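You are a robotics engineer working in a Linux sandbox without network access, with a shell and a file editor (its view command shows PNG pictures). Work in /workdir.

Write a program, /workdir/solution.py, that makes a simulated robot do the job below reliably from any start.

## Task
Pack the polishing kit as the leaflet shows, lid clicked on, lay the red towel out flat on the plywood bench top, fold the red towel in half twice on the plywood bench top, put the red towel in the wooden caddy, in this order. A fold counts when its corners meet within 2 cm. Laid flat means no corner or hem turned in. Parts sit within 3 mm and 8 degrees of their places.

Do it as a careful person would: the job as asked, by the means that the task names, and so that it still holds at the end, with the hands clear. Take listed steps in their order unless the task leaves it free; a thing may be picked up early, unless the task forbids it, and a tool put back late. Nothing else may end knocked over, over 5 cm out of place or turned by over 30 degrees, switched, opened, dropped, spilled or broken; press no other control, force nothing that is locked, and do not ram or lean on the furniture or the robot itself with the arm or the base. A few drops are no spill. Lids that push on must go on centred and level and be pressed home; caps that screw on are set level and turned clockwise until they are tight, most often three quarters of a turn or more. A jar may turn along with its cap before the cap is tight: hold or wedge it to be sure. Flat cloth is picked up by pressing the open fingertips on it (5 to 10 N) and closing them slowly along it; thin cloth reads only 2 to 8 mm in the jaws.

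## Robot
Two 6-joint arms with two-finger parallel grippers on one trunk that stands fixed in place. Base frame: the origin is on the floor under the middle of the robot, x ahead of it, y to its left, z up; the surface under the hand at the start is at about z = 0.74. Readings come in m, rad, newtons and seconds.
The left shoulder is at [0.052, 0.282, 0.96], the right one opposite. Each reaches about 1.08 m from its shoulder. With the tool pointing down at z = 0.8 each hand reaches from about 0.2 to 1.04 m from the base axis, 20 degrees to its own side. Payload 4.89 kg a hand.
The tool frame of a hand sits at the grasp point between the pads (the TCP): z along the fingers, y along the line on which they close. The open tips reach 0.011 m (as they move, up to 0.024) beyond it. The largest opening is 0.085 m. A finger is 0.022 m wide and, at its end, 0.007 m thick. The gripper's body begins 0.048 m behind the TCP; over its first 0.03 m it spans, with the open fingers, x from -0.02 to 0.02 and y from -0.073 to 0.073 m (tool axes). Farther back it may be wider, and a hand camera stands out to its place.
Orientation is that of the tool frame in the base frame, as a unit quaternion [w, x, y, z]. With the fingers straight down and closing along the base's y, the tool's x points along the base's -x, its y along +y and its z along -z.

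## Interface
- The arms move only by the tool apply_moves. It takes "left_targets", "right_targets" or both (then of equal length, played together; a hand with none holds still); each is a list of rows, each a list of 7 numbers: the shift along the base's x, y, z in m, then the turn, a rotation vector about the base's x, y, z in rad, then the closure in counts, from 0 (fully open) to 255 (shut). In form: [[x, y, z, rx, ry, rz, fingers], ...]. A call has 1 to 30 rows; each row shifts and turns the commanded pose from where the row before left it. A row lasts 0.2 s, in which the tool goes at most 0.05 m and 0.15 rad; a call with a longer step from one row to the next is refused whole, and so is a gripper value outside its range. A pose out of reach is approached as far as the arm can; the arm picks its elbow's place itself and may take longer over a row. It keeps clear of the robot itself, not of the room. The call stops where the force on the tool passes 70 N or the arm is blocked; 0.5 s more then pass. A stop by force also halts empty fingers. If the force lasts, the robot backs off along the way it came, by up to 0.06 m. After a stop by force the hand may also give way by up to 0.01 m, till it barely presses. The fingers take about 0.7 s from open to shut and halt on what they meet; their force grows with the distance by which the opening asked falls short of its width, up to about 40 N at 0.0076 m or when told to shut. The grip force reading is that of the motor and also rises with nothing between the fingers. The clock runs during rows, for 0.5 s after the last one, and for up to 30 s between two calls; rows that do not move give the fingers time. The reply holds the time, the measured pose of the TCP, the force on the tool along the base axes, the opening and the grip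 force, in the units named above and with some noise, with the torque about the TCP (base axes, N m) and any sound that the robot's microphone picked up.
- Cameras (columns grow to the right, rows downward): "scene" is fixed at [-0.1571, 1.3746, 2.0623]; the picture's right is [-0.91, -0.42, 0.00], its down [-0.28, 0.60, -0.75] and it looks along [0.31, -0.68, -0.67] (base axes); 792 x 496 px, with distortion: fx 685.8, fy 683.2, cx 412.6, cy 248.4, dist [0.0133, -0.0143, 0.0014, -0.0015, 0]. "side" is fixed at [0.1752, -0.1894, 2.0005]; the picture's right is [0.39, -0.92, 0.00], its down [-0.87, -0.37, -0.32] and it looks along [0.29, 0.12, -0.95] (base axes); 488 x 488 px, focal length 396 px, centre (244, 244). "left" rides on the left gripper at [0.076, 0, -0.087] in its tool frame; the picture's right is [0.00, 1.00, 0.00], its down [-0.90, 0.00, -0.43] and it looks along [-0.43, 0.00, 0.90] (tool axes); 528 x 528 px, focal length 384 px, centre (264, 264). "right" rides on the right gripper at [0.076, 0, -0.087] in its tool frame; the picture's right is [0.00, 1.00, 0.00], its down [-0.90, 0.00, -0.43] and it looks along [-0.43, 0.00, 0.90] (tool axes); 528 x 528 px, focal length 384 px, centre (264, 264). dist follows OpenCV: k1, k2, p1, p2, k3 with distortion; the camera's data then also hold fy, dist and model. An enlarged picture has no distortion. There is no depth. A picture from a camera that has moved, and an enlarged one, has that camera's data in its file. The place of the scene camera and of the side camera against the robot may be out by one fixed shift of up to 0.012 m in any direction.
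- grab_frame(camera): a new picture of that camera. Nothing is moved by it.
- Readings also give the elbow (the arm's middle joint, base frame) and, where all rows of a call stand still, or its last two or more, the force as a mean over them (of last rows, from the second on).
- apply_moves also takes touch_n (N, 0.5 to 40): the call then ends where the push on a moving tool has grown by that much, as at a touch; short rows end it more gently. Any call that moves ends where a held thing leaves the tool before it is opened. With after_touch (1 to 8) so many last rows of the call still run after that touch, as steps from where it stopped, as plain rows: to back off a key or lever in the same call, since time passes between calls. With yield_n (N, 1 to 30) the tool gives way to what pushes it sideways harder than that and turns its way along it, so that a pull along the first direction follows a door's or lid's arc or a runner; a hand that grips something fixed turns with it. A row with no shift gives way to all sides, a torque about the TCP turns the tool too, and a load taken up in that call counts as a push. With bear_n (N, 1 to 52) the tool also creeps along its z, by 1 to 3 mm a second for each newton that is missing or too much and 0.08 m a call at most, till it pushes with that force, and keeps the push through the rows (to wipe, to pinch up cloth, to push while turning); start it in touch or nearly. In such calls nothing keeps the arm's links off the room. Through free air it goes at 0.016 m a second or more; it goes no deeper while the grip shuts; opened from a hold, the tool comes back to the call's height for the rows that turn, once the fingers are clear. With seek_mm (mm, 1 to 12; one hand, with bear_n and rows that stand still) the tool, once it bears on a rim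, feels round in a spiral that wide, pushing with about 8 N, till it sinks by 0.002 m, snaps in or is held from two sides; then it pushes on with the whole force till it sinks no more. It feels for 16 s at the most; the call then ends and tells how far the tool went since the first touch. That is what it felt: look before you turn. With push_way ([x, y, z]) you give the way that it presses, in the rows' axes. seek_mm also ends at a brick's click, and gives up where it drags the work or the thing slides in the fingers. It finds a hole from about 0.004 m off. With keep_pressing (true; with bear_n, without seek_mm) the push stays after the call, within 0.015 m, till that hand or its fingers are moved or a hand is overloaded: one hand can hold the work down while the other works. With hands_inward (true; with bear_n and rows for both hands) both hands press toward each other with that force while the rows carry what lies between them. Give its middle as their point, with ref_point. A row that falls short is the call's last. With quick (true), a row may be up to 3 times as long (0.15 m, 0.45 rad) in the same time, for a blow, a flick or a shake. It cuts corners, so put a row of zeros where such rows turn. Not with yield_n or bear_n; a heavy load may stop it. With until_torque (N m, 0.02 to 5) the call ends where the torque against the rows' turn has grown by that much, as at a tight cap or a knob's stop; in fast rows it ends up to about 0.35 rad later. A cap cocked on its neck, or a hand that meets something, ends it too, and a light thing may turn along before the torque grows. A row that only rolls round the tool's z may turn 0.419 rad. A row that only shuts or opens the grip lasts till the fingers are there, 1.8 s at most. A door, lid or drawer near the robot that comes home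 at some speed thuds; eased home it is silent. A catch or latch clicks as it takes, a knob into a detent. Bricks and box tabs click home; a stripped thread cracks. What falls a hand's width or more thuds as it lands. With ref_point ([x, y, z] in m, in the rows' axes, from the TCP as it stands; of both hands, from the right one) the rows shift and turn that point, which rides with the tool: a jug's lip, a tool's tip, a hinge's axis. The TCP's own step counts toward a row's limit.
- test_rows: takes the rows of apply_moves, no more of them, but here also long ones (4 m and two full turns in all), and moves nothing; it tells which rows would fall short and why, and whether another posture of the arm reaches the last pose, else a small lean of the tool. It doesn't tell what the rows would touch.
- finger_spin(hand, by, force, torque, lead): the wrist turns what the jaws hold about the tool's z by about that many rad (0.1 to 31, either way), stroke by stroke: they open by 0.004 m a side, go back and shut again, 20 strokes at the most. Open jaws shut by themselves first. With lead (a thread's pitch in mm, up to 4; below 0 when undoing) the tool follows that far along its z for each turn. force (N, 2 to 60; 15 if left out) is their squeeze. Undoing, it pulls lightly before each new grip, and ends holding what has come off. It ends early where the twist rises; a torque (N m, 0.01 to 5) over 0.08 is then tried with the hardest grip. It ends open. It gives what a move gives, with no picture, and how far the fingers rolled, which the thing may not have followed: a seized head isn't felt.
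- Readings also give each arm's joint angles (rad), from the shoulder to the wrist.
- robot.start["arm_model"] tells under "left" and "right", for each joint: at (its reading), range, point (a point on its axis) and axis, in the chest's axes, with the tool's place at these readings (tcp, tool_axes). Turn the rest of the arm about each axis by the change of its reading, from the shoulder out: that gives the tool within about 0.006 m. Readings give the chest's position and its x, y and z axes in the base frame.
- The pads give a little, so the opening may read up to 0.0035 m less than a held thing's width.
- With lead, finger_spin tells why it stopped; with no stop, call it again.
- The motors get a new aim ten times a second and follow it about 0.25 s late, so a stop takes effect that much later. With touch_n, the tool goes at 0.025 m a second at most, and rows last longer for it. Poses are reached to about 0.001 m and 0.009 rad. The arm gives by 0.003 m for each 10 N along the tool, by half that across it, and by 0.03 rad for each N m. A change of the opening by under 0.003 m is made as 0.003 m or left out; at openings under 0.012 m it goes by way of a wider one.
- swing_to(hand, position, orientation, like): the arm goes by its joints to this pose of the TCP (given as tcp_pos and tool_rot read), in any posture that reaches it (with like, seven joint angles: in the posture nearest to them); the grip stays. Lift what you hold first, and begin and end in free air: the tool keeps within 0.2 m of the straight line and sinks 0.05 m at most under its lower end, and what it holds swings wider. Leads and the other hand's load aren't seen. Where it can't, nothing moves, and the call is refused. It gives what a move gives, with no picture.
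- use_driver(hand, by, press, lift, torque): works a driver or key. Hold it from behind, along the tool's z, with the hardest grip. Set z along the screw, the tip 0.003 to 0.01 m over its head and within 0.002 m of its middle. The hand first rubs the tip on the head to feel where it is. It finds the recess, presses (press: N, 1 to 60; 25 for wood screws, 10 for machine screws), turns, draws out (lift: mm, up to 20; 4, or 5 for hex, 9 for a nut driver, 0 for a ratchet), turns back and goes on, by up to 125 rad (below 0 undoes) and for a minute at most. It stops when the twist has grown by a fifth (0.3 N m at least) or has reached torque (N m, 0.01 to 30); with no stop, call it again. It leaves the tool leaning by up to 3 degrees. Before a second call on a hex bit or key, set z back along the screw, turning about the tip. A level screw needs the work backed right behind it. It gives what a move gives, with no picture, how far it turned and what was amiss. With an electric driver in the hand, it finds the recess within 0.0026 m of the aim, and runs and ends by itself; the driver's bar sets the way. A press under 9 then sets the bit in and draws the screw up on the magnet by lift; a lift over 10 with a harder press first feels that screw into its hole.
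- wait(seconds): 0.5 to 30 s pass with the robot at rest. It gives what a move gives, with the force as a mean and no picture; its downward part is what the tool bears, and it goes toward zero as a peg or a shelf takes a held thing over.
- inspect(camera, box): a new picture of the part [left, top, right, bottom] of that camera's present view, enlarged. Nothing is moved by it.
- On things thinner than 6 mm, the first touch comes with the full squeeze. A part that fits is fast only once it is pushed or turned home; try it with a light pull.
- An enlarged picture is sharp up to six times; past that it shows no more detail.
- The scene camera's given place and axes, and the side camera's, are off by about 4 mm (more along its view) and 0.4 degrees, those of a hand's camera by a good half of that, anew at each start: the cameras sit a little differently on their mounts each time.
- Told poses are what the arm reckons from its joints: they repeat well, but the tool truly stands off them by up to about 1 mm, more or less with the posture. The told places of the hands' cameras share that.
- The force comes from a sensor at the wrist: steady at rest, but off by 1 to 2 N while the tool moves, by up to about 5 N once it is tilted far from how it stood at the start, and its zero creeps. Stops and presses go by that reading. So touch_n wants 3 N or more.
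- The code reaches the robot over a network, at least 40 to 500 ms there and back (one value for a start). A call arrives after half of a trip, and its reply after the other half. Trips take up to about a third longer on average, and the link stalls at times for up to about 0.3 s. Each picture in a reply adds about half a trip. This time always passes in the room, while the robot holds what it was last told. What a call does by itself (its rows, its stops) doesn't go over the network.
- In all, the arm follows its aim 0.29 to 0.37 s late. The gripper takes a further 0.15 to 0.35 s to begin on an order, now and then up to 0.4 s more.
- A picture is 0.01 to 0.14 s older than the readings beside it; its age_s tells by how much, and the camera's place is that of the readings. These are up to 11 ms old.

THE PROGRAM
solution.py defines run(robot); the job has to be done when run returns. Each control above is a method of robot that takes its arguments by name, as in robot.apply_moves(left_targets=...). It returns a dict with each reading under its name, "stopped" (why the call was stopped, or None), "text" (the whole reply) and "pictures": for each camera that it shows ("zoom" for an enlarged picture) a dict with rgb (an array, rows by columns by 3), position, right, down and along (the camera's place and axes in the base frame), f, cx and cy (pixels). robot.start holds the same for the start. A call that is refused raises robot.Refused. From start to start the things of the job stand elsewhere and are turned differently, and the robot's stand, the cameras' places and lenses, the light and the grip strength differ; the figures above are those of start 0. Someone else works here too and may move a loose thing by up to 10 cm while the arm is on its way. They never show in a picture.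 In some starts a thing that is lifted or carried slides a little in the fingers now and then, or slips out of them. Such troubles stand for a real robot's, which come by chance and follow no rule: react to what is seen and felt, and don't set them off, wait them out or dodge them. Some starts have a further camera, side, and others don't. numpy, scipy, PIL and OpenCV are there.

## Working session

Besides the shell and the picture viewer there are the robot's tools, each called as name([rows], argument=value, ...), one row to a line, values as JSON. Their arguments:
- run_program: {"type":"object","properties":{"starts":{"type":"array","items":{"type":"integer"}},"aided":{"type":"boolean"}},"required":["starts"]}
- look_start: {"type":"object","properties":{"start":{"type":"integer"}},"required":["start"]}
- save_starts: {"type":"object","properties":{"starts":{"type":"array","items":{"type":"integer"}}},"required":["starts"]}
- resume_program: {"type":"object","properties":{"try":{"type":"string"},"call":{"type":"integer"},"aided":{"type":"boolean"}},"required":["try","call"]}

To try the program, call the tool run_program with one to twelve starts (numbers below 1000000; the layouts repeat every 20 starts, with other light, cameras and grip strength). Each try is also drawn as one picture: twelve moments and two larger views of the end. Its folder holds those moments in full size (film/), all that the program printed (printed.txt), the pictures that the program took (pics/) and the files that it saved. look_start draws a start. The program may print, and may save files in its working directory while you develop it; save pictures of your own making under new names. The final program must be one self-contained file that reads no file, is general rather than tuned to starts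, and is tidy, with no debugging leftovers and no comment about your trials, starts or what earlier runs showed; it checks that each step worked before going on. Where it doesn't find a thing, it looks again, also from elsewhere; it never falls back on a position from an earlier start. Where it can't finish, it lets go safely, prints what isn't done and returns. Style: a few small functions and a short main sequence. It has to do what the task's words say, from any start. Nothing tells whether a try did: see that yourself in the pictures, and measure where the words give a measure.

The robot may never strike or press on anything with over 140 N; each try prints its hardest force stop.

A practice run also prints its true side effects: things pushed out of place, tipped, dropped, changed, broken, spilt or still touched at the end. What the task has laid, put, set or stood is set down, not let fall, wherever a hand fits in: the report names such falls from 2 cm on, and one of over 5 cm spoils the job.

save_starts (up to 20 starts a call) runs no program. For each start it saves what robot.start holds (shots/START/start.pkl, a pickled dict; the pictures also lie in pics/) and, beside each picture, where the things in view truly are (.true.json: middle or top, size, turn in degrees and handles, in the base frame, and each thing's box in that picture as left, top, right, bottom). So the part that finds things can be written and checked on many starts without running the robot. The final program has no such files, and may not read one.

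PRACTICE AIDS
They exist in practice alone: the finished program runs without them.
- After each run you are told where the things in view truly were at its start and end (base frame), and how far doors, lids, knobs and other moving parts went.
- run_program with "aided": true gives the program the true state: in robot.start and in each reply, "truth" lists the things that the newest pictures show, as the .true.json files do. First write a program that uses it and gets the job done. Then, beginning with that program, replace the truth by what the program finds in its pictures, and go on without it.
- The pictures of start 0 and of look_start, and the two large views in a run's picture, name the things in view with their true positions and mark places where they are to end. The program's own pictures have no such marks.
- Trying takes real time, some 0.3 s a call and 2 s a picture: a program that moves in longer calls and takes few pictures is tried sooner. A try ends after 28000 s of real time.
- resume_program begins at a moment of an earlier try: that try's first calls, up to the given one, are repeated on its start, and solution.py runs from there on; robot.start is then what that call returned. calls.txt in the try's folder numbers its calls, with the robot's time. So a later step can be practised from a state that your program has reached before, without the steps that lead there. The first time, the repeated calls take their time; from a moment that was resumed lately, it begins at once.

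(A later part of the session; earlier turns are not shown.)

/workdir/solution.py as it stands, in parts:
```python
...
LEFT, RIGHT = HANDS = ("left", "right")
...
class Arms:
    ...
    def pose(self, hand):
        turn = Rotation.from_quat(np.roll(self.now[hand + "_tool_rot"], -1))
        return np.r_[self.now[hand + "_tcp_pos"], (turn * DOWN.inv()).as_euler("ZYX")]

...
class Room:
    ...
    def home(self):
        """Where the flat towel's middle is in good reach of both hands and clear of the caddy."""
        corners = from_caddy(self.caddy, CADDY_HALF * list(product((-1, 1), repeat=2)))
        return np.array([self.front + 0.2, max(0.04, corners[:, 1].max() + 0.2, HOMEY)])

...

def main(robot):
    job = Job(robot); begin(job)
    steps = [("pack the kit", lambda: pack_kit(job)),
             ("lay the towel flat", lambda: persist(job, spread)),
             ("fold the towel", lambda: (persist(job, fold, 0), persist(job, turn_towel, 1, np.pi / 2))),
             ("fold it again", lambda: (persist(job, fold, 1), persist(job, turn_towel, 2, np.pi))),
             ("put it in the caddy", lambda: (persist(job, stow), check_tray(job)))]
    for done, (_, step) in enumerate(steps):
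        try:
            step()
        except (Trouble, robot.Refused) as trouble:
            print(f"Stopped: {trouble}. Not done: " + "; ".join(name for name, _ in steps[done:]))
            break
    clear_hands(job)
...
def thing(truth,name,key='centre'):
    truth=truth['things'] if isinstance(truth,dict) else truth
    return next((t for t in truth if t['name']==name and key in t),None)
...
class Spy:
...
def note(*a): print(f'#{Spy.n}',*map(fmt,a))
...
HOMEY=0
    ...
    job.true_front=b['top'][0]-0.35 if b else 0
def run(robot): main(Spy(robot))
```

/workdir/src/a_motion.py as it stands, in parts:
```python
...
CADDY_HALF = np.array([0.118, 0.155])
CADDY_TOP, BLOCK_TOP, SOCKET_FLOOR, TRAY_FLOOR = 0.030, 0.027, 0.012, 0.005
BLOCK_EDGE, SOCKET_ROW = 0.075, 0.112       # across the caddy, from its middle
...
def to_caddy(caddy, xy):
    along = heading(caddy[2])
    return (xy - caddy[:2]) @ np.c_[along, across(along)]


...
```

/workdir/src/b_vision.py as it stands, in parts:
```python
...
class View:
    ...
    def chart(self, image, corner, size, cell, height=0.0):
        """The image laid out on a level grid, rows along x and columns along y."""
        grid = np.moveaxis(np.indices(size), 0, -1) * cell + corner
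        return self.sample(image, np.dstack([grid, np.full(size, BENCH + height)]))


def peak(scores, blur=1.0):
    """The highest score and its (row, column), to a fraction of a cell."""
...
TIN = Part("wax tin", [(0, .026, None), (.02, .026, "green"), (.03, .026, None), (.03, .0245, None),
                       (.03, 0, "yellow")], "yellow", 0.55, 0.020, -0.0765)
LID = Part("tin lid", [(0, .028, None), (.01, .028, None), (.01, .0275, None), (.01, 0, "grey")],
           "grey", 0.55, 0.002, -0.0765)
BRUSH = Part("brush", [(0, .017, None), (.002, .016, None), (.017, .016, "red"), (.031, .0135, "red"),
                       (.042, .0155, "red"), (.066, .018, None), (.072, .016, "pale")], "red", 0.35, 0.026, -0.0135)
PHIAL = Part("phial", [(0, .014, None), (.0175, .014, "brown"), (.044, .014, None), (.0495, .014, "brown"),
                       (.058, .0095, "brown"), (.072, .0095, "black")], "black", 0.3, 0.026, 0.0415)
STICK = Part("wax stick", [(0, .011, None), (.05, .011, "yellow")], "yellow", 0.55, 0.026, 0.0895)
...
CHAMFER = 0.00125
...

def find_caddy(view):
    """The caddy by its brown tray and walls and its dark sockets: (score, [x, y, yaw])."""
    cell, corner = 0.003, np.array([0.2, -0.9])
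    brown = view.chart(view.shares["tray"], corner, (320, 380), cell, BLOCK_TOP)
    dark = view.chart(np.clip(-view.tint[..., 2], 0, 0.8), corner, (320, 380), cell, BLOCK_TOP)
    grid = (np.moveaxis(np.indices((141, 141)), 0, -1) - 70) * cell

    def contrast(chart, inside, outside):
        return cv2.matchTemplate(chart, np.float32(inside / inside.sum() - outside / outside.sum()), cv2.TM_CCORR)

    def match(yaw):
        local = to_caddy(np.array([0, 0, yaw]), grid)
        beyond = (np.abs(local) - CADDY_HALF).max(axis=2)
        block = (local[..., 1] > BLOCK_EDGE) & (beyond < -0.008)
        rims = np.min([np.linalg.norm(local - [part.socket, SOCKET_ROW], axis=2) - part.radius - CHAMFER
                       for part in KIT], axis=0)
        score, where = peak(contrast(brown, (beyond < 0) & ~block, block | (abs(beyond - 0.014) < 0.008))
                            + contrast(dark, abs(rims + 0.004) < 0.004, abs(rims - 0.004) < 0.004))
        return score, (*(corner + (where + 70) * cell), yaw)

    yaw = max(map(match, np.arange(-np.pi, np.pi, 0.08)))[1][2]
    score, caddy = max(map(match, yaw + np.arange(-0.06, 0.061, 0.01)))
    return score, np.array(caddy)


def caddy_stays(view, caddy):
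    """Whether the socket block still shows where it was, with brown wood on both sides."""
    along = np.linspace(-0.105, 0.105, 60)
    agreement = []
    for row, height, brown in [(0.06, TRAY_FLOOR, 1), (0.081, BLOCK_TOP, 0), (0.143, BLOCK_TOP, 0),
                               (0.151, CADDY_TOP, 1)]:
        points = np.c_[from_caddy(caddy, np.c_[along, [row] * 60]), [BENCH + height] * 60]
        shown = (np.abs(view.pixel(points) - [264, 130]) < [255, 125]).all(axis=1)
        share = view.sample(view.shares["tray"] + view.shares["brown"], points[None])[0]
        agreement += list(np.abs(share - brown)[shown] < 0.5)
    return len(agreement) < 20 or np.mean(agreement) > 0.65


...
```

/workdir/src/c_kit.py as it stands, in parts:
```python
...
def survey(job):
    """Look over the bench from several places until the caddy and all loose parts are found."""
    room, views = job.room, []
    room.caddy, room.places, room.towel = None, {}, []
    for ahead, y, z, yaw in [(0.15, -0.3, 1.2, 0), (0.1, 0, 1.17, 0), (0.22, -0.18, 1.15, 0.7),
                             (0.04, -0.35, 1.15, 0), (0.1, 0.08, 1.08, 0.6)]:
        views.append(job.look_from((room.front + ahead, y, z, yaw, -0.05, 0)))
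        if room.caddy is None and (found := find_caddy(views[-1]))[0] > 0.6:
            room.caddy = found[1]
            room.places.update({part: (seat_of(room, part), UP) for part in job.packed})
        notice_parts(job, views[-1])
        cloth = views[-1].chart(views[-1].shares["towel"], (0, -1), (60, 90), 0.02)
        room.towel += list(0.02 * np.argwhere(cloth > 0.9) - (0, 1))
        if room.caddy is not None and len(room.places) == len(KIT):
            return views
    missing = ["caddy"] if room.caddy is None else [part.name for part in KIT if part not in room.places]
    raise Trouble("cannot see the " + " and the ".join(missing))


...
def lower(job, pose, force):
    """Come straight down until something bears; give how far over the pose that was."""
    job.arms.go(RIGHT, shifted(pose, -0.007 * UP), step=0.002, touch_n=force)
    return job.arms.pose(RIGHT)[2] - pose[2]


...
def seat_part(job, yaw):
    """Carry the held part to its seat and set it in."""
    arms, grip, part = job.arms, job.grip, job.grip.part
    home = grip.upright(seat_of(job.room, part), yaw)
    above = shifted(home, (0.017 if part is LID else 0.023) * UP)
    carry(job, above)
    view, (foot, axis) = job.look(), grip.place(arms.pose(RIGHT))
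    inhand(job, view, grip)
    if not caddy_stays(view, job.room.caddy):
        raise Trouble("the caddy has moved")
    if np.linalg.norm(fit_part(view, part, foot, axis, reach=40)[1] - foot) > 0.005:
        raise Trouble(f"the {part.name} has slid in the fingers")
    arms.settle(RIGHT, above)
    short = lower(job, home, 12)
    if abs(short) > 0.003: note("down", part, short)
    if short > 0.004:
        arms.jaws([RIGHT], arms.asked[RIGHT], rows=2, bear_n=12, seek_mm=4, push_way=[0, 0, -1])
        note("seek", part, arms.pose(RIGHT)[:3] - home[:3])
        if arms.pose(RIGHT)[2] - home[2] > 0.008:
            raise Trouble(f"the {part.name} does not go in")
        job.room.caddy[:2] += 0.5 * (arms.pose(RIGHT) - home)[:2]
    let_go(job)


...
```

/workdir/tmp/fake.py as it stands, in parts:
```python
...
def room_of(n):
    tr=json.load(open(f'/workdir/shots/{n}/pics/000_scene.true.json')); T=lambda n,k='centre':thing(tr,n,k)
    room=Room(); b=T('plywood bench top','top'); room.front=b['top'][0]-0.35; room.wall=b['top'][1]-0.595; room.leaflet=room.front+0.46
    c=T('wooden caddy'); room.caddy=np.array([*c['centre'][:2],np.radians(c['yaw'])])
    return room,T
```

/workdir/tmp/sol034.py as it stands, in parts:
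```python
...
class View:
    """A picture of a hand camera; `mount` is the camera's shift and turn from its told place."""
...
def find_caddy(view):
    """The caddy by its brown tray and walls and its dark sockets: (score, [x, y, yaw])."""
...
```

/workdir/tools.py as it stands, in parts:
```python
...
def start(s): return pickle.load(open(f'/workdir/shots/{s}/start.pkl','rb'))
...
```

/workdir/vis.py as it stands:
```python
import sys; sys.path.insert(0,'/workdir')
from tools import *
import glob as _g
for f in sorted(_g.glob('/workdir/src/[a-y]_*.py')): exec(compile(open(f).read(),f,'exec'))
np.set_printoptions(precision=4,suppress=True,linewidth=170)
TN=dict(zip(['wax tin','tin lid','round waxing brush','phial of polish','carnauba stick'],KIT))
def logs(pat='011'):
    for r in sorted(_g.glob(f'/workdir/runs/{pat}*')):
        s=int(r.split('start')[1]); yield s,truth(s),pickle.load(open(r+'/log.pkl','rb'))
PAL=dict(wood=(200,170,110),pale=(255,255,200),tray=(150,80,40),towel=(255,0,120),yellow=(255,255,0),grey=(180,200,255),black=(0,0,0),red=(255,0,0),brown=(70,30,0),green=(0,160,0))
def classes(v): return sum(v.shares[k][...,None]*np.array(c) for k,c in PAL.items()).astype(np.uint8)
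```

View /workdir/runs/047_start18/film.png

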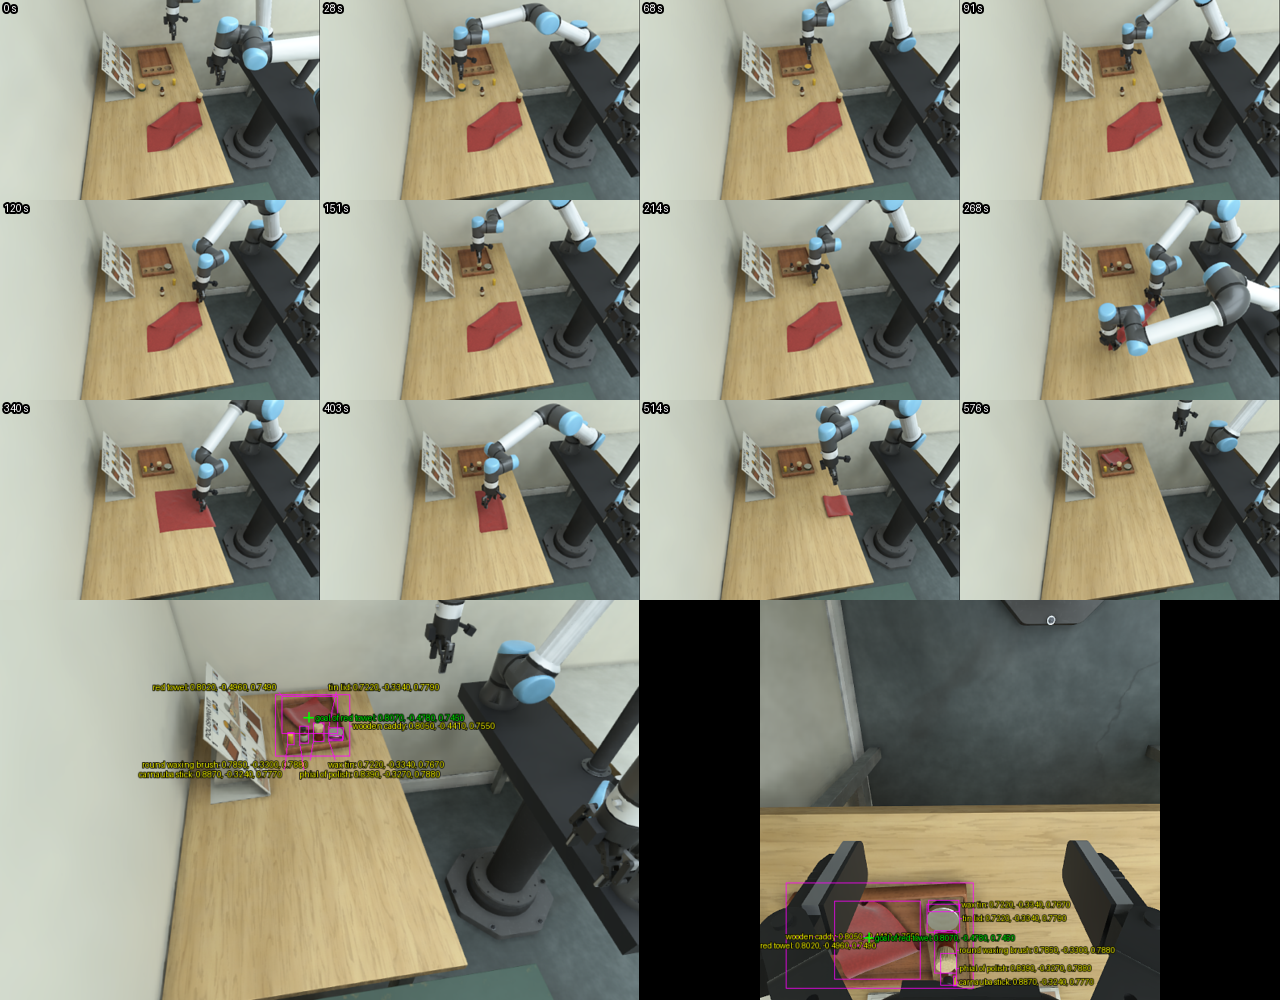

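```bash
cd /workdir; cat pick.py; for s in 3 4 15 18; do ls runs/047_start$s/pics/*.png | tail -3; done; head -30 runs/047_start4/printed.txt | cut -c1-200
```

```text
import sys,glob
from PIL import Image,ImageDraw
# usage: pick.py cols size run:num[:crop] ...
cols,sz=int(sys.argv[1]),int(sys.argv[2]); it=sys.argv[3:]
W=Image.new('RGB',(cols*sz,sz*((len(it)+cols-1)//cols)))
for i,s in enumerate(it):
    r,n,*c=s.split(':'); f=[f for f in sorted(glob.glob(f'/workdir/runs/{r.replace("_","_start")}/pics/{n}*.png'))][0]
    im=Image.open(f).convert('RGB')
    if c: im=im.crop((84,0,444,360))
    im=im.resize((sz,int(sz*im.size[1]/im.size[0])),Image.LANCZOS); ImageDraw.Draw(im).text((3,3),s,fill=(0,255,255)); W.paste(im,((i%cols)*sz,(i//cols)*sz))
W.save('/workdir/tmp/sheet.png')
runs/047_start3/pics/308_zoom.png
runs/047_start3/pics/312_zoom.png
runs/047_start3/pics/318_right.png
runs/047_start4/pics/399_zoom.png
runs/047_start4/pics/401_zoom.png
runs/047_start4/pics/408_right.png
runs/047_start15/pics/334_zoom.png
runs/047_start15/pics/336_zoom.png
runs/047_start15/pics/343_right.png
runs/047_start18/pics/314_zoom.png
runs/047_start18/pics/317_zoom.png
runs/047_start18/pics/324_right.png
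#23 inhand wax tin 0.925 [0.5 0.1 0. ] true [2.  0.1 0.8] [30.]
#50 ! apply_moves stopped in row 13 (right hand): the force on the tool changed by as much as was asked; the commanded pose now lies on the row's line, as far along as the tool got ['heard: snap']
#71 inhand brush 0.342 [ 5.1  0.4 -0. ] true [1.6 0.3 0.1] [72.]
Trying again: the brush has slid in the fingers
#73 aside 0.000 [ 0.74 -0.11  0.79  0.   -0.    0.  ]
#92 inhand brush 0.350 [5.1 0.6 0. ] true [ 2.3  0.2 -0.4] [72.]
Trying again: the brush has slid in the fingers
#94 aside -0.000 [ 0.74 -0.11  0.79  0.   -0.    0.  ]
#113 inhand brush 0.355 [ 5.5  0.4 -0. ] true [2.2 0.4 0.2] [72.]
Trying again: the brush has slid in the fingers
#115 aside 0.000 [ 0.74 -0.11  0.79  0.   -0.    0.  ]
#137 inhand brush 0.363 [ 5.9  0.3 -0. ] true [ 3.4  0.9 -0.3] [72.]
Trying again: the brush has slid in the fingers
#139 aside -0.000 [ 0.74 -0.11  0.79  0.   -0.    0.  ]
#159 inhand brush 0.347 [4.5 0.5 0. ] true [ 1.5  0.5 -0.3] [73.]
#181 inhand phial 0.615 [ 0.6  0.6 -0. ] true [2.5 1.2 0. ] [72.]
#220 spread open 0.680 top 25 box 437x216 fill 0.731 area 0.650 GAP 81 [[-48, -66]]
#236 spread open 0.410 top 31 box 400x194 fill 0.501 area 0.368 diag 224 444
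#246 spread open 0.930 top 24 box 325x321 fill 0.893 area 0.880 diag 466 432
#255 spread open 0.990 top 3 box 325x322 fill 0.960 area 0.951 diag 460 466
#258 FOLDS 0 open 0.990 top 3 box 328x327 fill 0.958 area 0.967 diag 460 466
#258 front [2.5]
#265 slid open 0.970 top 5 box 331x322 fill 0.947 area 0.951 diag 455 463
#265 overhang [22.4 25.9] true [  19.   19. -100. -100.]
#268 fold -0.300 0.900 (0, 0)
    shut w 1.8 1.8 x [-18 -20 305 304] y [-21 299 -19 309] z [18 20  1  2] far moved [[-1, 0], [0, 0]]
    down w 1.8 1.8 x [ 6  1 14 13] y [-21 298 -22 305] z [35 37  1  3] far moved [[-1, 0], [0, -1]]
#287 FOLDS 1 open 0.510 top 14 box 331x163 fill 0.943 area 0.479 GAP 9 [[9, -1], [7, -6]]
#294 FOLDS 1 open 0.500 top 14 box 332x165 fill 0.932 area 0.484 GAP 9 [[2, 9], [6, 6]]
#301 slid open 0.500 top 15 box 331x166 fill 0.922 area 0.481 GAP 9 [[2, 9], [2, 6]]
```

```bash
cd /workdir; python pick.py 4 400 047_3:318 047_4:408 047_15:343 047_18:324 047_3:312 047_4:401 047_15:336 047_18:317
```

```text
(no output)
```

View /workdir/tmp/sheet.png

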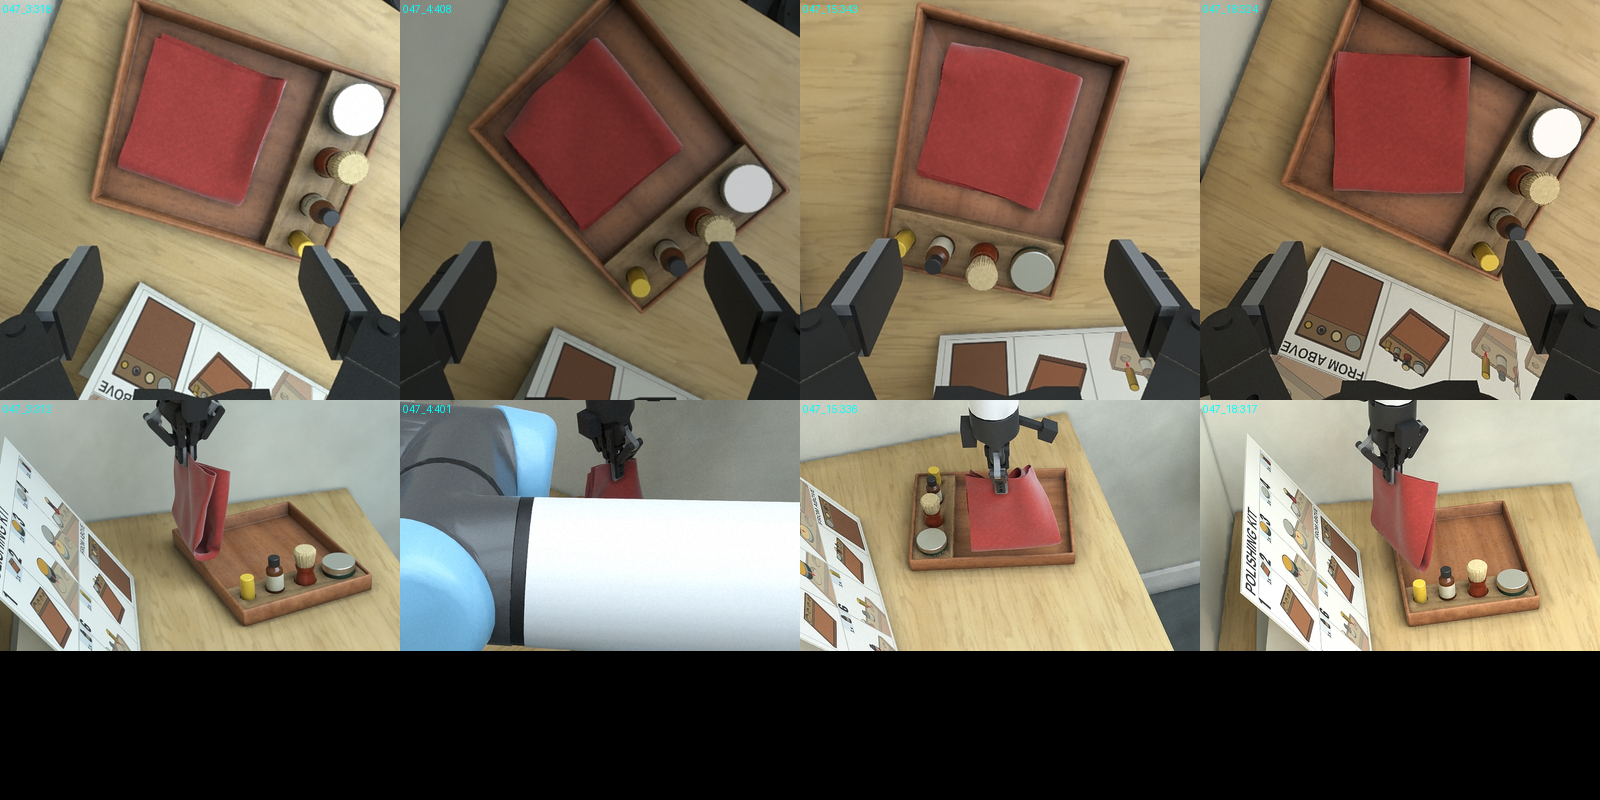

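```bash
cd /workdir; cat py; cat tmp/fake.py | head -40; ls runs/047_start18/pics | tail -32; tail -45 runs/047_start18/calls.txt | cut -c1-120; cat runs/047_start18/pics/324_right.json | head -c 700
```

```text
#!/bin/bash
cd /workdir; PYTHONPATH=/workdir:$PYTHONPATH python "$@"
from vis import *
import json,pickle
def thing(truth,name,key='centre'):
    truth=truth['things'] if isinstance(truth,dict) else truth
    return next((t for t in truth if t['name']==name and key in t),None)
def room_of(n):
    tr=json.load(open(f'/workdir/shots/{n}/pics/000_scene.true.json')); T=lambda n,k='centre':thing(tr,n,k)
    room=Room(); b=T('plywood bench top','top'); room.front=b['top'][0]-0.35; room.wall=b['top'][1]-0.595; room.leaflet=room.front+0.46
    c=T('wooden caddy'); room.caddy=np.array([*c['centre'][:2],np.radians(c['yaw'])])
    return room,T
255_right.json
255_right.png
258_scene.json
258_scene.png
265_zoom.json
265_zoom.png
269_zoom.json
269_zoom.png
276_right.json
276_right.png
285_right.json
285_right.png
293_right.json
293_right.png
294_scene.json
294_scene.png
296_right.json
296_right.png
298_right.json
298_right.png
300_right.json
300_right.png
302_right.json
302_right.png
312_zoom.json
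312_zoom.png
314_zoom.json
314_zoom.png
317_zoom.json
317_zoom.png
324_right.json
324_right.png
236 479.2 s apply_moves
237 480.6 s apply_moves
238 482.6 s apply_moves
239 489.4 s apply_moves
240 492.9 s apply_moves
241 494.2 s apply_moves
242 498.7 s apply_moves
243 498.8 s grab_frame
244 501.4 s apply_moves
245 502.8 s apply_moves
246 504.7 s apply_moves
247 509.0 s apply_moves
248 510.3 s apply_moves
249 513.0 s apply_moves
250 513.1 s grab_frame
251 513.5 s grab_frame
252 517.3 s apply_moves
253 517.4 s grab_frame
254 521.2 s apply_moves
255 521.3 s grab_frame
256 524.6 s apply_moves
257 524.7 s grab_frame
258 528.3 s apply_moves
259 528.4 s grab_frame
260 529.2 s test_rows
261 529.3 s test_rows
262 533.0 s apply_moves
263 537.8 s apply_moves
264 539.5 s apply_moves
265 540.6 s apply_moves
266 542.4 s apply_moves
267 543.6 s apply_moves
268 543.7 s inspect
269 549.1 s apply_moves
270 549.2 s inspect
271 556.0 s apply_moves
272 557.7 s apply_moves
273 557.8 s inspect
274 563.0 s apply_moves
275 565.0 s apply_moves
276 566.5 s apply_moves
277 568.2 s apply_moves
278 572.4 s apply_moves
279 572.5 s grab_frame
280 576.4 s apply_moves
{"position": [0.8021, -0.4897, 1.1163], "right": [-0.4813, 0.8766, 0.0016], "down": [0.8514, 0.467, 0.2388], "along": [0.2085, 0.1164, -0.971], "f": 384.5, "cx": 264.0, "cy": 264.0, "age_s": 0.04}
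```

```bash
cd /workdir; cat vis.py | head -30; cat > tmp/cad.py <<'E'
from vis import *
import glob,re,json
from PIL import Image
def load(f):
    d=json.load(open(f[:-4]+'.json')); d={k:(np.array(v) if isinstance(v,list) else v) for k,v in d.items()}; d['rgb']=np.array(Image.open(f).convert('RGB')); return d
T={3:(0.713,-0.333,12),4:(.716,-.373,-19),15:(.723,-.358,-103),18:(.805,-.442,3)}
for s,t in T.items():
    fs=sorted(glob.glob(f'runs/047_start{s}/pics/*_right.png'))
    for f in fs[:3]+fs[-6:]:
        p=load(f)
        if p['position'][2]<1.1: continue
        sc,c=find_caddy(View(p)); print(s,f[-13:],p['position'].round(2),round(sc,2),((c[:2]-t[:2])*1000).round(),round(np.degrees(c[2])-t[2]))
E
./py tmp/cad.py
```

```text
import sys; sys.path.insert(0,'/workdir')
from tools import *
import glob as _g
for f in sorted(_g.glob('/workdir/src/[a-y]_*.py')): exec(compile(open(f).read(),f,'exec'))
np.set_printoptions(precision=4,suppress=True,linewidth=170)
TN=dict(zip(['wax tin','tin lid','round waxing brush','phial of polish','carnauba stick'],KIT))
def logs(pat='011'):
    for r in sorted(_g.glob(f'/workdir/runs/{pat}*')):
        s=int(r.split('start')[1]); yield s,truth(s),pickle.load(open(r+'/log.pkl','rb'))
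PAL=dict(wood=(200,170,110),pale=(255,255,200),tray=(150,80,40),towel=(255,0,120),yellow=(255,255,0),grey=(180,200,255),black=(0,0,0),red=(255,0,0),brown=(70,30,0),green=(0,160,0))
def classes(v): return sum(v.shares[k][...,None]*np.array(c) for k,c in PAL.items()).astype(np.uint8)
3 002_right.png [ 0.4  -0.3   1.29] 1.13 [-2.  1.] 1
3 005_right.png [ 0.57 -0.3   1.28] 1.17 [0. 1.] 1
3 257_right.png [0.56 0.04 1.25] 0.29 [ 64. 109.] -113
3 297_right.png [ 0.56 -0.3   1.28] 0.79 [ 1. -6.] 0
3 318_right.png [ 0.71 -0.38  1.12] 0.53 [ 3. -4.] 1
4 002_right.png [ 0.41 -0.3   1.29] 1.05 [-1.  1.] 0
4 005_right.png [ 0.57 -0.3   1.28] 1.08 [-0. -0.] 1
4 348_right.png [0.57 0.04 1.25] 0.2 [-147.  283.] 116
4 388_right.png [ 0.56 -0.3   1.28] 0.72 [-27. -82.] 181
4 408_right.png [ 0.73 -0.41  1.12] 0.46 [ 1. -5.] -1
15 000_right.png [ 0.52 -0.35  1.13] 1.07 [-4. -0.] 0
15 002_right.png [ 0.4  -0.3   1.29] 1.08 [-5.  1.] -1
15 005_right.png [ 0.57 -0.3   1.28] 1.09 [-4.  1.] 0
15 283_right.png [0.57 0.04 1.25] 0.28 [ 46. 100.] 18
15 323_right.png [ 0.56 -0.3   1.28] 0.79 [-83.  20.] 179
15 343_right.png [ 0.67 -0.35  1.12] 0.32 [-82.  19.] 179
18 000_right.png [ 0.61 -0.36  1.1 ] 0.86 [-2.  3.] 0
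18 002_right.png [ 0.4  -0.3   1.29] 0.83 [-2.  4.] 0
18 005_right.png [ 0.62 -0.3   1.28] 0.93 [0. 3.] 0
18 296_right.png [ 0.61 -0.3   1.28] 0.56 [  5. -92.] -182
18 298_right.png [0.56 0.   1.25] 0.22 [ 61. 162.] -104
18 300_right.png [ 0.7  -0.23  1.23] 0.26 [98. 76.] -122
18 302_right.png [ 0.5  -0.35  1.23] 0.62 [ 21. -75.] -154
18 324_right.png [ 0.8  -0.49  1.12] 0.53 [ 1. -3.] 0
```

```bash
cd /workdir; python - <<'E'
p='src/b_vision.py'; s=open(p).read()
old=s[s.index("def find_caddy"):s.index("def caddy_stays")]
new='''def find_caddy(view, packed):
    """The caddy by its brown tray and walls, its dark empty sockets and the tin in it: (score, [x, y, yaw])."""
    cell, corner, size = 0.003, np.array([0.2, -0.9]), (320, 380)
    brown = view.chart(view.shares["tray"], corner, size, cell, BLOCK_TOP)
    dark = view.chart(np.clip(-view.tint[..., 2], 0, 0.8), corner, size, cell, BLOCK_TOP)
    tin = view.chart(view.shares[LID.key if LID in packed else TIN.key], corner, size, cell, SOCKET_FLOOR + TIN.height)
    grid = (np.moveaxis(np.indices((141, 141)), 0, -1) - 70) * cell

    def contrast(chart, inside, outside):
        return cv2.matchTemplate(chart, np.float32(inside / inside.sum() - outside / outside.sum()), cv2.TM_CCORR)

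    def match(yaw):
        local = to_caddy(np.array([0, 0, yaw]), grid)
        beyond = (np.abs(local) - CADDY_HALF).max(axis=2)
        block = (local[..., 1] > BLOCK_EDGE) & (beyond < -0.008)
        scores = contrast(brown, (beyond < 0) & ~block, block | (abs(beyond - 0.014) < 0.008))
        for part in (TIN, BRUSH, PHIAL, STICK):
            rim = np.linalg.norm(local - [part.socket, SOCKET_ROW], axis=2) - part.radius - CHAMFER
            if part not in packed:
                scores += 0.25 * contrast(dark, abs(rim + 0.004) < 0.004, abs(rim - 0.004) < 0.004)
            elif part is TIN:
                scores += 0.35 * contrast(tin, rim < -0.002, abs(rim - 0.008) < 0.006)
        score, where = peak(scores)
        return score, (*(corner + (where + 70) * cell), yaw)

    yaw = max(map(match, np.arange(-np.pi, np.pi, 0.08)))[1][2]
    score, caddy = max(map(match, yaw + np.arange(-0.06, 0.061, 0.01)))
    return score, np.array(caddy)


'''
s=s.replace(old,new); open(p,'w').write(s)
p='src/c_kit.py'; s=open(p).read()
s=s.replace("find_caddy(views[-1]))[0] > 0.6","find_caddy(views[-1], job.packed))[0] > 0.65")
s=s.replace("reach=40)[1] - foot) > 0.005","reach=40)[1] - foot) > 0.008")
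open(p,'w').write(s)
E
sed -i 's/sc,c=find_caddy(View(p))/t0=time.time(); sc,c=find_caddy(View(p),KIT if f in fs[3:] else [])/; s/^import glob,re,json/import glob,re,json,time/' tmp/cad.py; echo "print(time.time()-t0)" >> tmp/cad.py; ./py tmp/cad.py
```

```text
3 002_right.png [ 0.4  -0.3   1.29] 1.17 [-3.  1.] 0
3 005_right.png [ 0.57 -0.3   1.28] 1.21 [0. 1.] 1
3 257_right.png [0.56 0.04 1.25] 0.38 [ 30. 140.] 62
3 297_right.png [ 0.56 -0.3   1.28] 1.12 [-0.  0.] -1
3 318_right.png [ 0.71 -0.38  1.12] 0.7 [-1.  1.] -1
4 002_right.png [ 0.41 -0.3   1.29] 1.09 [0. 1.] 1
4 005_right.png [ 0.57 -0.3   1.28] 1.12 [-1. -0.] 1
4 348_right.png [0.57 0.04 1.25] 0.3 [ 93. 172.] 93
4 388_right.png [ 0.56 -0.3   1.28] 1.03 [0. 0.] 1
4 408_right.png [ 0.73 -0.41  1.12] 0.66 [0. 0.] 1
15 000_right.png [ 0.52 -0.35  1.13] 1.11 [-4.  1.] 0
15 002_right.png [ 0.4  -0.3   1.29] 1.12 [-5.  1.] 0
15 005_right.png [ 0.57 -0.3   1.28] 1.13 [-4.  1.] 0
15 283_right.png [0.57 0.04 1.25] 0.38 [-10.  50.] -20
15 323_right.png [ 0.56 -0.3   1.28] 1.1 [-1.  1.] 0
15 343_right.png [ 0.67 -0.35  1.12] 0.64 [-0.  1.] 0
18 000_right.png [ 0.61 -0.36  1.1 ] 0.91 [-2.  3.] 0
18 002_right.png [ 0.4  -0.3   1.29] 0.87 [-1.  4.] 1
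18 005_right.png [ 0.62 -0.3   1.28] 0.97 [1. 3.] 1
18 296_right.png [ 0.61 -0.3   1.28] 0.85 [1. 3.] 0
18 298_right.png [0.56 0.   1.25] 0.29 [ 34. 123.] -133
18 300_right.png [ 0.7  -0.23  1.23] 0.35 [45. 56.] -122
18 302_right.png [ 0.5  -0.35  1.23] 0.9 [1. 5.] 1
18 324_right.png [ 0.8  -0.49  1.12] 0.7 [1. 3.] 1
0.5490498542785645
```

```bash
cd /workdir; python - <<'E'
import re,glob
DEV=r'(?:note|tw|rel|mark|snap|inhand|begin)\('
for p in sorted(glob.glob('src/*.py')):
    out=[]
    for l in open(p).read().split('\n'):
        ind=re.match(r' *',l).group()
        if re.match(r' *(if .*: )?'+DEV,l): out.append(l+'  #D')
        elif m:=re.search(r'; '+DEV,l): out+= [l[:m.start()], ind+l[m.start()+2:]+'  #D']
        else: out.append(l)
    s='\n'.join(out).replace(', HOMEY)',')').replace('def main(robot)','def run(robot)')
    open(p,'w').write(s)
E
grep -n "#D" src/*.py | cut -c1-130
cat > exp.py <<'E'
def begin(job):
    tr=job.robot.start.get('truth'); b=thing(tr,'plywood bench top','top') if tr else None
    job.true_front=b['top'][0]-0.35 if b else 0
main=run
def run(robot): main(Spy(robot))
E
cat > final.sh <<'E'
#!/bin/bash
cd /workdir; python - <<'P'
import glob
parts=[''.join(l for l in open(f) if not l.rstrip().endswith('#D')).strip('\n') for f in sorted(glob.glob('src/[a-y]_*.py'))]
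open('solution.py','w').write('\n\n\n'.join(parts)+'\n')
P
python -m pyflakes solution.py; python -c "import ast;ast.parse(open('solution.py').read())"; wc -l solution.py
E
chmod +x final.sh; ./final.sh; python -m pyflakes --version
cat > tmp/cad2.py <<'E'
from vis import *
from tmp.fake import room_of
import glob,json
from PIL import Image
def load(f):
    d=json.load(open(f[:-4]+'.json')); d={k:(np.array(v) if isinstance(v,list) else v) for k,v in d.items()}; d['rgb']=np.array(Image.open(f).convert('RGB')); return d
seen=set()
for f in sorted(glob.glob('runs/0*/pics/005_right.png')):
    s=int(f.split('start')[1].split('/')[0]); p=load(f)
    if s in seen or s>59 or p['position'][2]<1.25: continue
    seen.add(s); t=room_of(s)[0].caddy; sc,c=find_caddy(View(p),[]); print(s,round(sc,2),((c[:2]-t[:2])*1000).round(),round(np.degrees(c[2]-t[2])),end=' | ')
E
./py tmp/cad2.py
```

```text
src/a_motion.py:149:            note("miss", *[self.pose(hand)[:3] - poses[-1][:3] for hand, poses in paths.items()], [l[:130] for
src/a_motion.py:190:        if not there: note("travel", [l[:150] for l in self.now["text"].splitlines() if "short" in l])  #D
src/c_kit.py:250:    note("aside", lower(job, goal, 5), goal)  #D
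src/c_kit.py:264:    note("stand", part, place[0], place[1], worth, pose)  #D
src/c_kit.py:276:    inhand(job, view, grip)  #D
src/c_kit.py:283:    if abs(short) > 0.003: note("down", part, short)  #D
src/c_kit.py:286:        note("seek", part, arms.pose(RIGHT)[:3] - home[:3])  #D
src/c_kit.py:300:    if abs(proud) > 0.003: note("top", part, proud)  #D
src/d_towel.py:113:                if refused or worth < -0.005: note("plan", float(worth), len(refused))  #D
src/d_towel.py:192:        tw('spread', outline)  #D
src/e_fold.py:39:    tw('FOLDS %d' % folds, outline)  #D
src/e_fold.py:45:        note('front', np.array([job.room.front - job.true_front]))  #D
src/e_fold.py:71:        tw('slid', outline); note('overhang', job.room.front + length - corners[1, :, 0], 'true', (job.true_front
src/e_fold.py:93:    rel('shut', job)  #D
src/e_fold.py:122:            note('fold', back, tilt, leans)  #D
src/e_fold.py:131:    mark(job)  #D
src/e_fold.py:134:    rel('down', job)  #D
src/e_fold.py:176:            note('stow', float(worth), way, poses[-1][3:])  #D
src/e_fold.py:185:    mark(job)  #D
src/e_fold.py:193:    rel('hang %.1f' % tilt, job)  #D
src/e_fold.py:195:    snap(job)  #D
src/e_fold.py:203:    tw('TRAY', outline); note(to_caddy(job.room.caddy, true_corners()[:, :2].mean(axis=0)))  #D
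src/f_main.py:30:    begin(job)  #D
1303 solution.py
24 1.11 [-3. -0.] 1 | 43 1.18 [-1. -0.] 1 | 5 0.98 [-2. -1.] -1 | 52 1.02 [-2. -0.] 0 | 9 0.91 [ 1. -2.] 0 | 1 1.02 [-1. -2.] 1 | 14 1.14 [-2.  1.] 0 | 7 1.19 [-7. -2.] 0 | 8 1.23 [1. 1.] 0 | 16 1.12 [1. 1.] -1 | 17 1.09 [0. 4.] 0 | 2 1.22 [3. 4.] 0 | 23 1.2 [-0.  7.] 1 | 30 1.08 [-1.  2.] 0 | 11 1.15 [ 2. -2.] 1 | 29 0.89 [-1.  0.] 0 | 6 1.1 [-1. -1.] 0 | 10 1.08 [-3.  0.] 0 | 15 1.13 [-4.  1.] 0 | 18 0.97 [1. 3.] 1 | 3 1.21 [0. 1.] 1 | 4 1.12 [-1. -0.] 1 | 
python3.13: No module named pyflakes
python3.13: No module named pyflakes
```

```bash
cd /workdir; python - <<'E'
p='src/c_kit.py'; s=open(p).read()
s=s.replace('''    note("aside", lower(job, goal, 5), goal)  #D
''','''    lower(job, goal, 5)
    note("aside", job.arms.pose(RIGHT)[:3] - goal[:3], goal)  #D
''')
open(p,'w').write(s)
E
sed -i 's/python -m pyflakes solution.py; //' final.sh; ./final.sh; ls; ls -d runs/014*; for s in 2 23 17 30; do echo == $s; cut -c1-170 runs/014_start$s/printed.txt | head -24; done; ls runs/014_start2; tail -30 runs/014_start2/solution.py
```

```text
1304 solution.py
dev.sh
devlib.py
exp.py
exp2.py
exp3.py
final.sh
grid.py
lib0.py
pick.py
pics
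py
runs
sh_log.py
sheet.py
sheets.py
shots
solution.py
src
start0
tmp
tools.py
vis.py
runs/014_start17
runs/014_start2
runs/014_start23
runs/014_start30
== 2
#55 {'wax tin': [[0.82, 0.042, 0.74], [0.0, 0.0, 1.0]], 'tin lid': [[0.835, -0.061, 0.74], [0.0, 0.0, 1.0]], 'brush': [[0.654, -0.075, 0.757], [0.39, 0.921, 0.0]], 'phial
#75 down wax tin 0.000
#79 top wax tin -0.000
#100 down tin lid -0.003
#101 ! apply_moves None ['heard: snap']
#104 top tin lid 0.001
#108 stand brush [ 0.65 -0.08  0.76] [0.39 0.92 0.  ] 0.002 [ 0.67 -0.04  0.77 -1.97 -0.    0.  ]
Trying again: the brush is not where it was
#114 stand brush [ 0.65 -0.07  0.76] [0.39 0.92 0.  ] 0.002 [ 0.67 -0.04  0.77 -1.97 -0.    0.  ]
Trying again: the brush is not where it was
#120 stand brush [ 0.65 -0.08  0.76] [0.39 0.92 0.  ] 0.002 [ 0.67 -0.04  0.77 -1.97 -0.    0.  ]
Trying again: the brush is not where it was
#126 stand brush [ 0.65 -0.07  0.76] [0.43 0.9  0.  ] 0.002 [ 0.67 -0.04  0.77 -2.01 -0.    0.  ]
Trying again: the brush is not where it was
#132 stand brush [ 0.65 -0.07  0.76] [0.39 0.92 0.  ] 0.002 [ 0.67 -0.04  0.77 -1.97 -0.    0.  ]
Trying again: the brush is not where it was
#138 stand brush [ 0.65 -0.08  0.76] [0.39 0.92 0.  ] 0.002 [ 0.67 -0.04  0.77 -1.97 -0.    0.  ]
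Trying again: the brush is not where it was
#144 stand brush [ 0.65 -0.08  0.76] [0.39 0.92 0.  ] 0.002 [ 0.67 -0.04  0.77 -1.97 -0.    0.  ]
Trying again: the brush is not where it was
#150 stand brush [ 0.65 -0.08  0.76] [0.39 0.92 0.  ] 0.002 [ 0.67 -0.04  0.77 -1.97 -0.    0.  ]
#164 aside -0.000 [ 0.73 -0.05  0.77 -1.    0.    0.  ]
#168 stand brush [ 0.75 -0.08  0.76] [-0.56  0.83  0.  ] 0.020 [ 0.72 -0.04  0.77 -0.97 -0.5   0.  ]
Trying again: the brush is not between the fingers
== 23
#63 {'wax tin': [[0.854, -0.058, 0.74], [0.0, 0.0, 1.0]], 'tin lid': [[0.729, -0.025, 0.74], [0.0, 0.0, 1.0]], 'brush': [[0.635, -0.086, 0.757], [0.652, 0.758, 0.0]], 'ph
#82 down wax tin 0.001
#86 top wax tin -0.001
#105 ! apply_moves stopped in row 12 (right hand): the force on the tool changed by as much as was asked; the commanded pose now lies on the row's line, as far along as t
#105 down tin lid -0.000
#109 top tin lid -0.000
#113 ! apply_moves stopped in row 3 (right hand): the held thing left the tool; the commanded pose is now the measured one []
#114 stand brush [ 0.63 -0.09  0.76] [0.74 0.67 0.  ] -0.054 [ 0.65 -0.07  0.77  0.74 -0.2   0.  ]
Trying again: the way down to the brush is blocked
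#128 stand brush [ 0.63 -0.09  0.76] [0.71 0.7  0.  ] -0.051 [ 0.66 -0.06  0.77  0.78 -0.    0.  ]
Trying again: the brush is not where it was
#134 stand brush [ 0.64 -0.09  0.76] [0.61 0.79 0.  ] -0.006 [ 0.66 -0.06  0.77 -2.23 -0.    0.  ]
Trying again: the brush is not where it was
#144 stand brush [ 0.63 -0.09  0.76] [0.71 0.7  0.  ] -0.051 [ 0.66 -0.06  0.77  0.78 -0.    0.  ]
Trying again: the brush is not where it was
#150 stand brush [ 0.64 -0.09  0.76] [0.65 0.76 0.  ] -0.008 [ 0.66 -0.06  0.77 -2.28 -0.    0.  ]
Trying again: the brush is not where it was
#156 stand brush [ 0.64 -0.09  0.76] [0.65 0.76 0.  ] -0.008 [ 0.66 -0.06  0.77 -2.28 -0.    0.  ]
Trying again: the brush is not where it was
#166 stand brush [ 0.63 -0.09  0.76] [0.71 0.7  0.  ] -0.051 [ 0.66 -0.06  0.77  0.78 -0.    0.  ]
Trying again: the brush is not where it was
#172 stand brush [ 0.64 -0.09  0.76] [0.61 0.79 0.  ] -0.006 [ 0.66 -0.06  0.77 -2.23 -0.    0.  ]
Trying again: the brush is not where it was
#182 stand brush [ 0.63 -0.09  0.76] [0.71 0.7  0.  ] -0.051 [ 0.66 -0.06  0.77  0.78 -0.    0.  ]
== 17
#40 ! apply_moves stopped in row 6 (right hand): the arm was blocked; the commanded pose is now the measured one []
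the phial slipped out
#42 aside 0.000 [ 0.69 -0.13  0.79 -0.4  -0.    0.  ]
#62 {'wax tin': [[0.78, -0.048, 0.74], [0.0, 0.0, 1.0]], 'tin lid': [[0.694, -0.004, 0.74], [0.0, 0.0, 1.0]], 'brush': [[0.592, -0.05, 0.757], [0.992, -0.13, 0.0]], 'phia
#82 down wax tin -0.000
#86 top wax tin -0.000
#107 down tin lid 0.002
#111 top tin lid 0.001
#112 ! apply_moves None ['heard: snap']
#115 ! apply_moves stopped in row 3 (right hand): the held thing left the tool; the commanded pose is now the measured one []
#116 stand brush [ 0.6  -0.05  0.76] [ 0.98 -0.21  0.  ] -0.029 [ 0.63 -0.05  0.77 -0.21 -0.    0.  ]
Trying again: the brush is not where it was
#124 stand brush [ 0.59 -0.05  0.76] [ 0.99 -0.17  0.  ] -0.031 [ 0.63 -0.05  0.77 -0.17 -0.    0.  ]
Trying again: the brush is not where it was
#132 stand brush [ 0.59 -0.05  0.76] [ 0.99 -0.13  0.  ] -0.027 [ 0.63 -0.05  0.77 -0.13 -0.    0.  ]
Trying again: the brush is not where it was
#140 stand brush [ 0.59 -0.05  0.76] [ 0.99 -0.17  0.  ] -0.031 [ 0.63 -0.05  0.77 -0.17 -0.    0.  ]
Trying again: the brush is not where it was
#148 stand brush [ 0.59 -0.05  0.76] [ 0.99 -0.17  0.  ] -0.030 [ 0.63 -0.05  0.77 -0.17 -0.    0.  ]
Trying again: the brush is not where it was
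#156 stand brush [ 0.59 -0.05  0.76] [ 0.99 -0.13  0.  ] -0.027 [ 0.63 -0.05  0.77 -0.13 -0.    0.  ]
Trying again: the brush is not where it was
#164 stand brush [ 0.59 -0.05  0.76] [ 0.99 -0.17  0.  ] -0.031 [ 0.63 -0.05  0.77 -0.17 -0.    0.  ]
Trying again: the brush is not where it was
== 30
Traceback (most recent call last):
  File "solution.py", line 873, in run
    survey(job)
    ~~~~~~^^^^^
  File "solution.py", line 545, in survey
    raise Trouble("cannot see the " + " and the ".join(missing))
<run_path>.Trouble: cannot see the phial
calls.txt
film
film.png
pics
printed.txt
solution.py
        def f(**a):
            Spy.n+=1; o=getattr(s.r,k)(**a); Spy.last=o
            snd=[l for l in o['text'].split('\n') if any(w in l.lower() for w in ('sound','hear','click','thud'))]
            if snd or (o['stopped'] and 'touch_n' not in a): note('!',k,o['stopped'],[x[:120] for x in snd])
            return o
        return f
def note(*a): print(f'#{Spy.n}',*map(fmt,a))
TRUE={'wax tin':'wax tin','tin lid':'tin lid','brush':'round waxing brush','phial':'phial of polish','wax stick':'carnauba stick'}
def inhand(job,view,grip):
    pose=job.arms.pose(RIGHT); foot,axis=grip.place(pose); back=attitude(pose[3:]).inv()
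    sc,f=fit_part(view,grip.part,foot,axis,reach=30)
    t=thing(Spy.last['truth'],TRUE[grip.part.name]) if 'truth' in Spy.last else None
    if np.linalg.norm(f-foot)>0.003 or (t and np.linalg.norm(np.array(t["centre"])-foot-axis*grip.part.height/2)>0.002): note("inhand",grip.part,float(sc),back.apply(f-foot),*( ('true',back.apply(np.array(t['centre'])-foot-axis*grip.part.height/2),np.diff(t['foot_top_z'])) if t else ()))
def run(robot):
    job=Job(Spy(robot)); arms=job.arms; room=job.room
    job.arms.move({LEFT: [PARKED[LEFT]], RIGHT: [(0.48, -0.3, 1.2, 0, 0, 0)]}, rest=1)
    find_edges(job.look(), job.room); calibrate_camera(job)
    rng=np.random.default_rng(int(room.front*1000)+int(abs(room.caddy[2])*100))
    for part in (BRUSH,PHIAL,STICK):   # test set-up: tip each tall part over
      try:
        a,_=plan_seating(room,part); take(job,part,a)
        spot=free_spot(room,arms.pose(RIGHT)[:3])
        if part is PHIAL: spot=at(from_caddy(room.caddy,[0,-0.03]),0.005)
        g=job.grip.upright(spot+0.012*UP,rng.uniform(-1.5,1.5)); g=posed(spot+0.015*UP,job.grip.foot,(g[3],g[4]+0.65,0))
        carry(job,g); let_go(job)
      except Trouble as t: print(t); put_away(job)
      survey(job)
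    note({p.name:np.round(v,3).tolist() for p,v in room.places.items()})
    pack_kit(job)
    job.look_from((job.room.front + 0.15, -0.3, 1.15, 0, 0, 0))
```

```bash
cd /workdir; ls runs/014_start2/pics | grep png | sed -n '30,48p' | tr '\n' ' '; echo; ls runs/014_start17/pics | grep png | sed -n '30,48p' | tr '\n' ' '; echo; ls runs/014_start23/pics | grep png | sed -n '30,48p' | tr '\n' ' '; echo; ls runs/014_start30/pics | grep png | tail -8 | tr '\n' ' '; sed -n '24,60p' runs/014_start2/printed.txt | cut -c1-150
```

```text
112_right.png 119_right.png 124_right.png 138_right.png 143_right.png 145_right.png 150_right.png 152_right.png 156_right.png 159_right.png 163_right.png 166_right.png 170_right.png 172_right.png 177_right.png 179_right.png 184_right.png 186_right.png 188_right.png 
116_right.png 118_right.png 121_right.png 125_right.png 130_right.png 148_right.png 150_right.png 154_right.png 157_right.png 159_right.png 163_right.png 166_right.png 168_right.png 172_right.png 175_right.png 177_right.png 181_right.png 183_right.png 186_right.png 
099_right.png 114_right.png 117_right.png 119_right.png 122_right.png 127_right.png 144_right.png 146_right.png 153_right.png 155_right.png 157_right.png 159_right.png 164_right.png 166_right.png 171_right.png 173_right.png 175_right.png 177_right.png 182_right.png 
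041_right.png 043_right.png 050_right.png 062_right.png 064_right.png 067_right.png 069_right.png 072_right.png Trying again: the brush is not between the fingers
#182 stand brush [ 0.75 -0.08  0.76] [-0.56  0.83  0.  ] 0.020 [ 0.72 -0.04  0.77 -0.98 -0.5   0.  ]
Trying again: the brush is not between the fingers
#193 stand brush [ 0.75 -0.08  0.76] [-0.56  0.83  0.  ] 0.020 [ 0.72 -0.04  0.77 -0.98 -0.5   0.  ]
Trying again: the brush is not between the fingers
#207 stand brush [ 0.75 -0.08  0.76] [-0.56  0.83  0.  ] 0.020 [ 0.72 -0.04  0.77 -0.98 -0.5   0.  ]
Trying again: the brush is not between the fingers
#221 stand brush [ 0.75 -0.08  0.76] [-0.56  0.83  0.  ] 0.020 [ 0.72 -0.04  0.77 -0.98 -0.5   0.  ]
Trying again: the brush is not between the fingers
#233 stand brush [ 0.75 -0.08  0.76] [-0.56  0.83  0.  ] 0.020 [ 0.72 -0.04  0.77 -0.98 -0.5   0.  ]
Trying again: the brush is not between the fingers
#246 stand brush [ 0.75 -0.08  0.76] [-0.56  0.83  0.  ] 0.020 [ 0.72 -0.04  0.77 -0.98 -0.5   0.  ]
Trying again: the brush is not between the fingers
#257 stand brush [ 0.75 -0.08  0.76] [-0.56  0.83  0.  ] 0.020 [ 0.72 -0.04  0.77 -0.98 -0.5   0.  ]
Trying again: the brush is not between the fingers
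#269 stand brush [ 0.75 -0.08  0.76] [-0.56  0.83  0.  ] 0.020 [ 0.72 -0.04  0.77 -0.97 -0.5   0.  ]
Trying again: the brush is not between the fingers
#283 stand brush [ 0.75 -0.08  0.76] [-0.56  0.83  0.  ] 0.020 [ 0.72 -0.04  0.77 -0.98 -0.5   0.  ]
Trying again: the brush is not between the fingers
Traceback (most recent call last):
  File "solution.py", line 875, in run
    pack_kit(job)
    ~~~~~~~~^^^^^
  File "solution.py", line 830, in pack_kit
    raise Trouble(f"the {KIT[len(job.packed)].name} is not in its place")
<run_path>.Trouble: the brush is not in its place
```

```bash
cd /workdir; ls runs/014_start2/pics | grep png | sed -n '49,62p' | tr '\n' ' '; python pick.py 4 380 014_2:143 014_2:145 014_2:186 014_2:188 014_17:150 014_17:154 014_23:144 014_23:146 014_23:153 014_30:062 014_30:067 014_30:072
```

```text
195_right.png 204_right.png 206_right.png 208_right.png 214_right.png 219_right.png 221_right.png 223_right.png 226_right.png 231_right.png 233_right.png 235_right.png 242_right.png 246_right.png 
```

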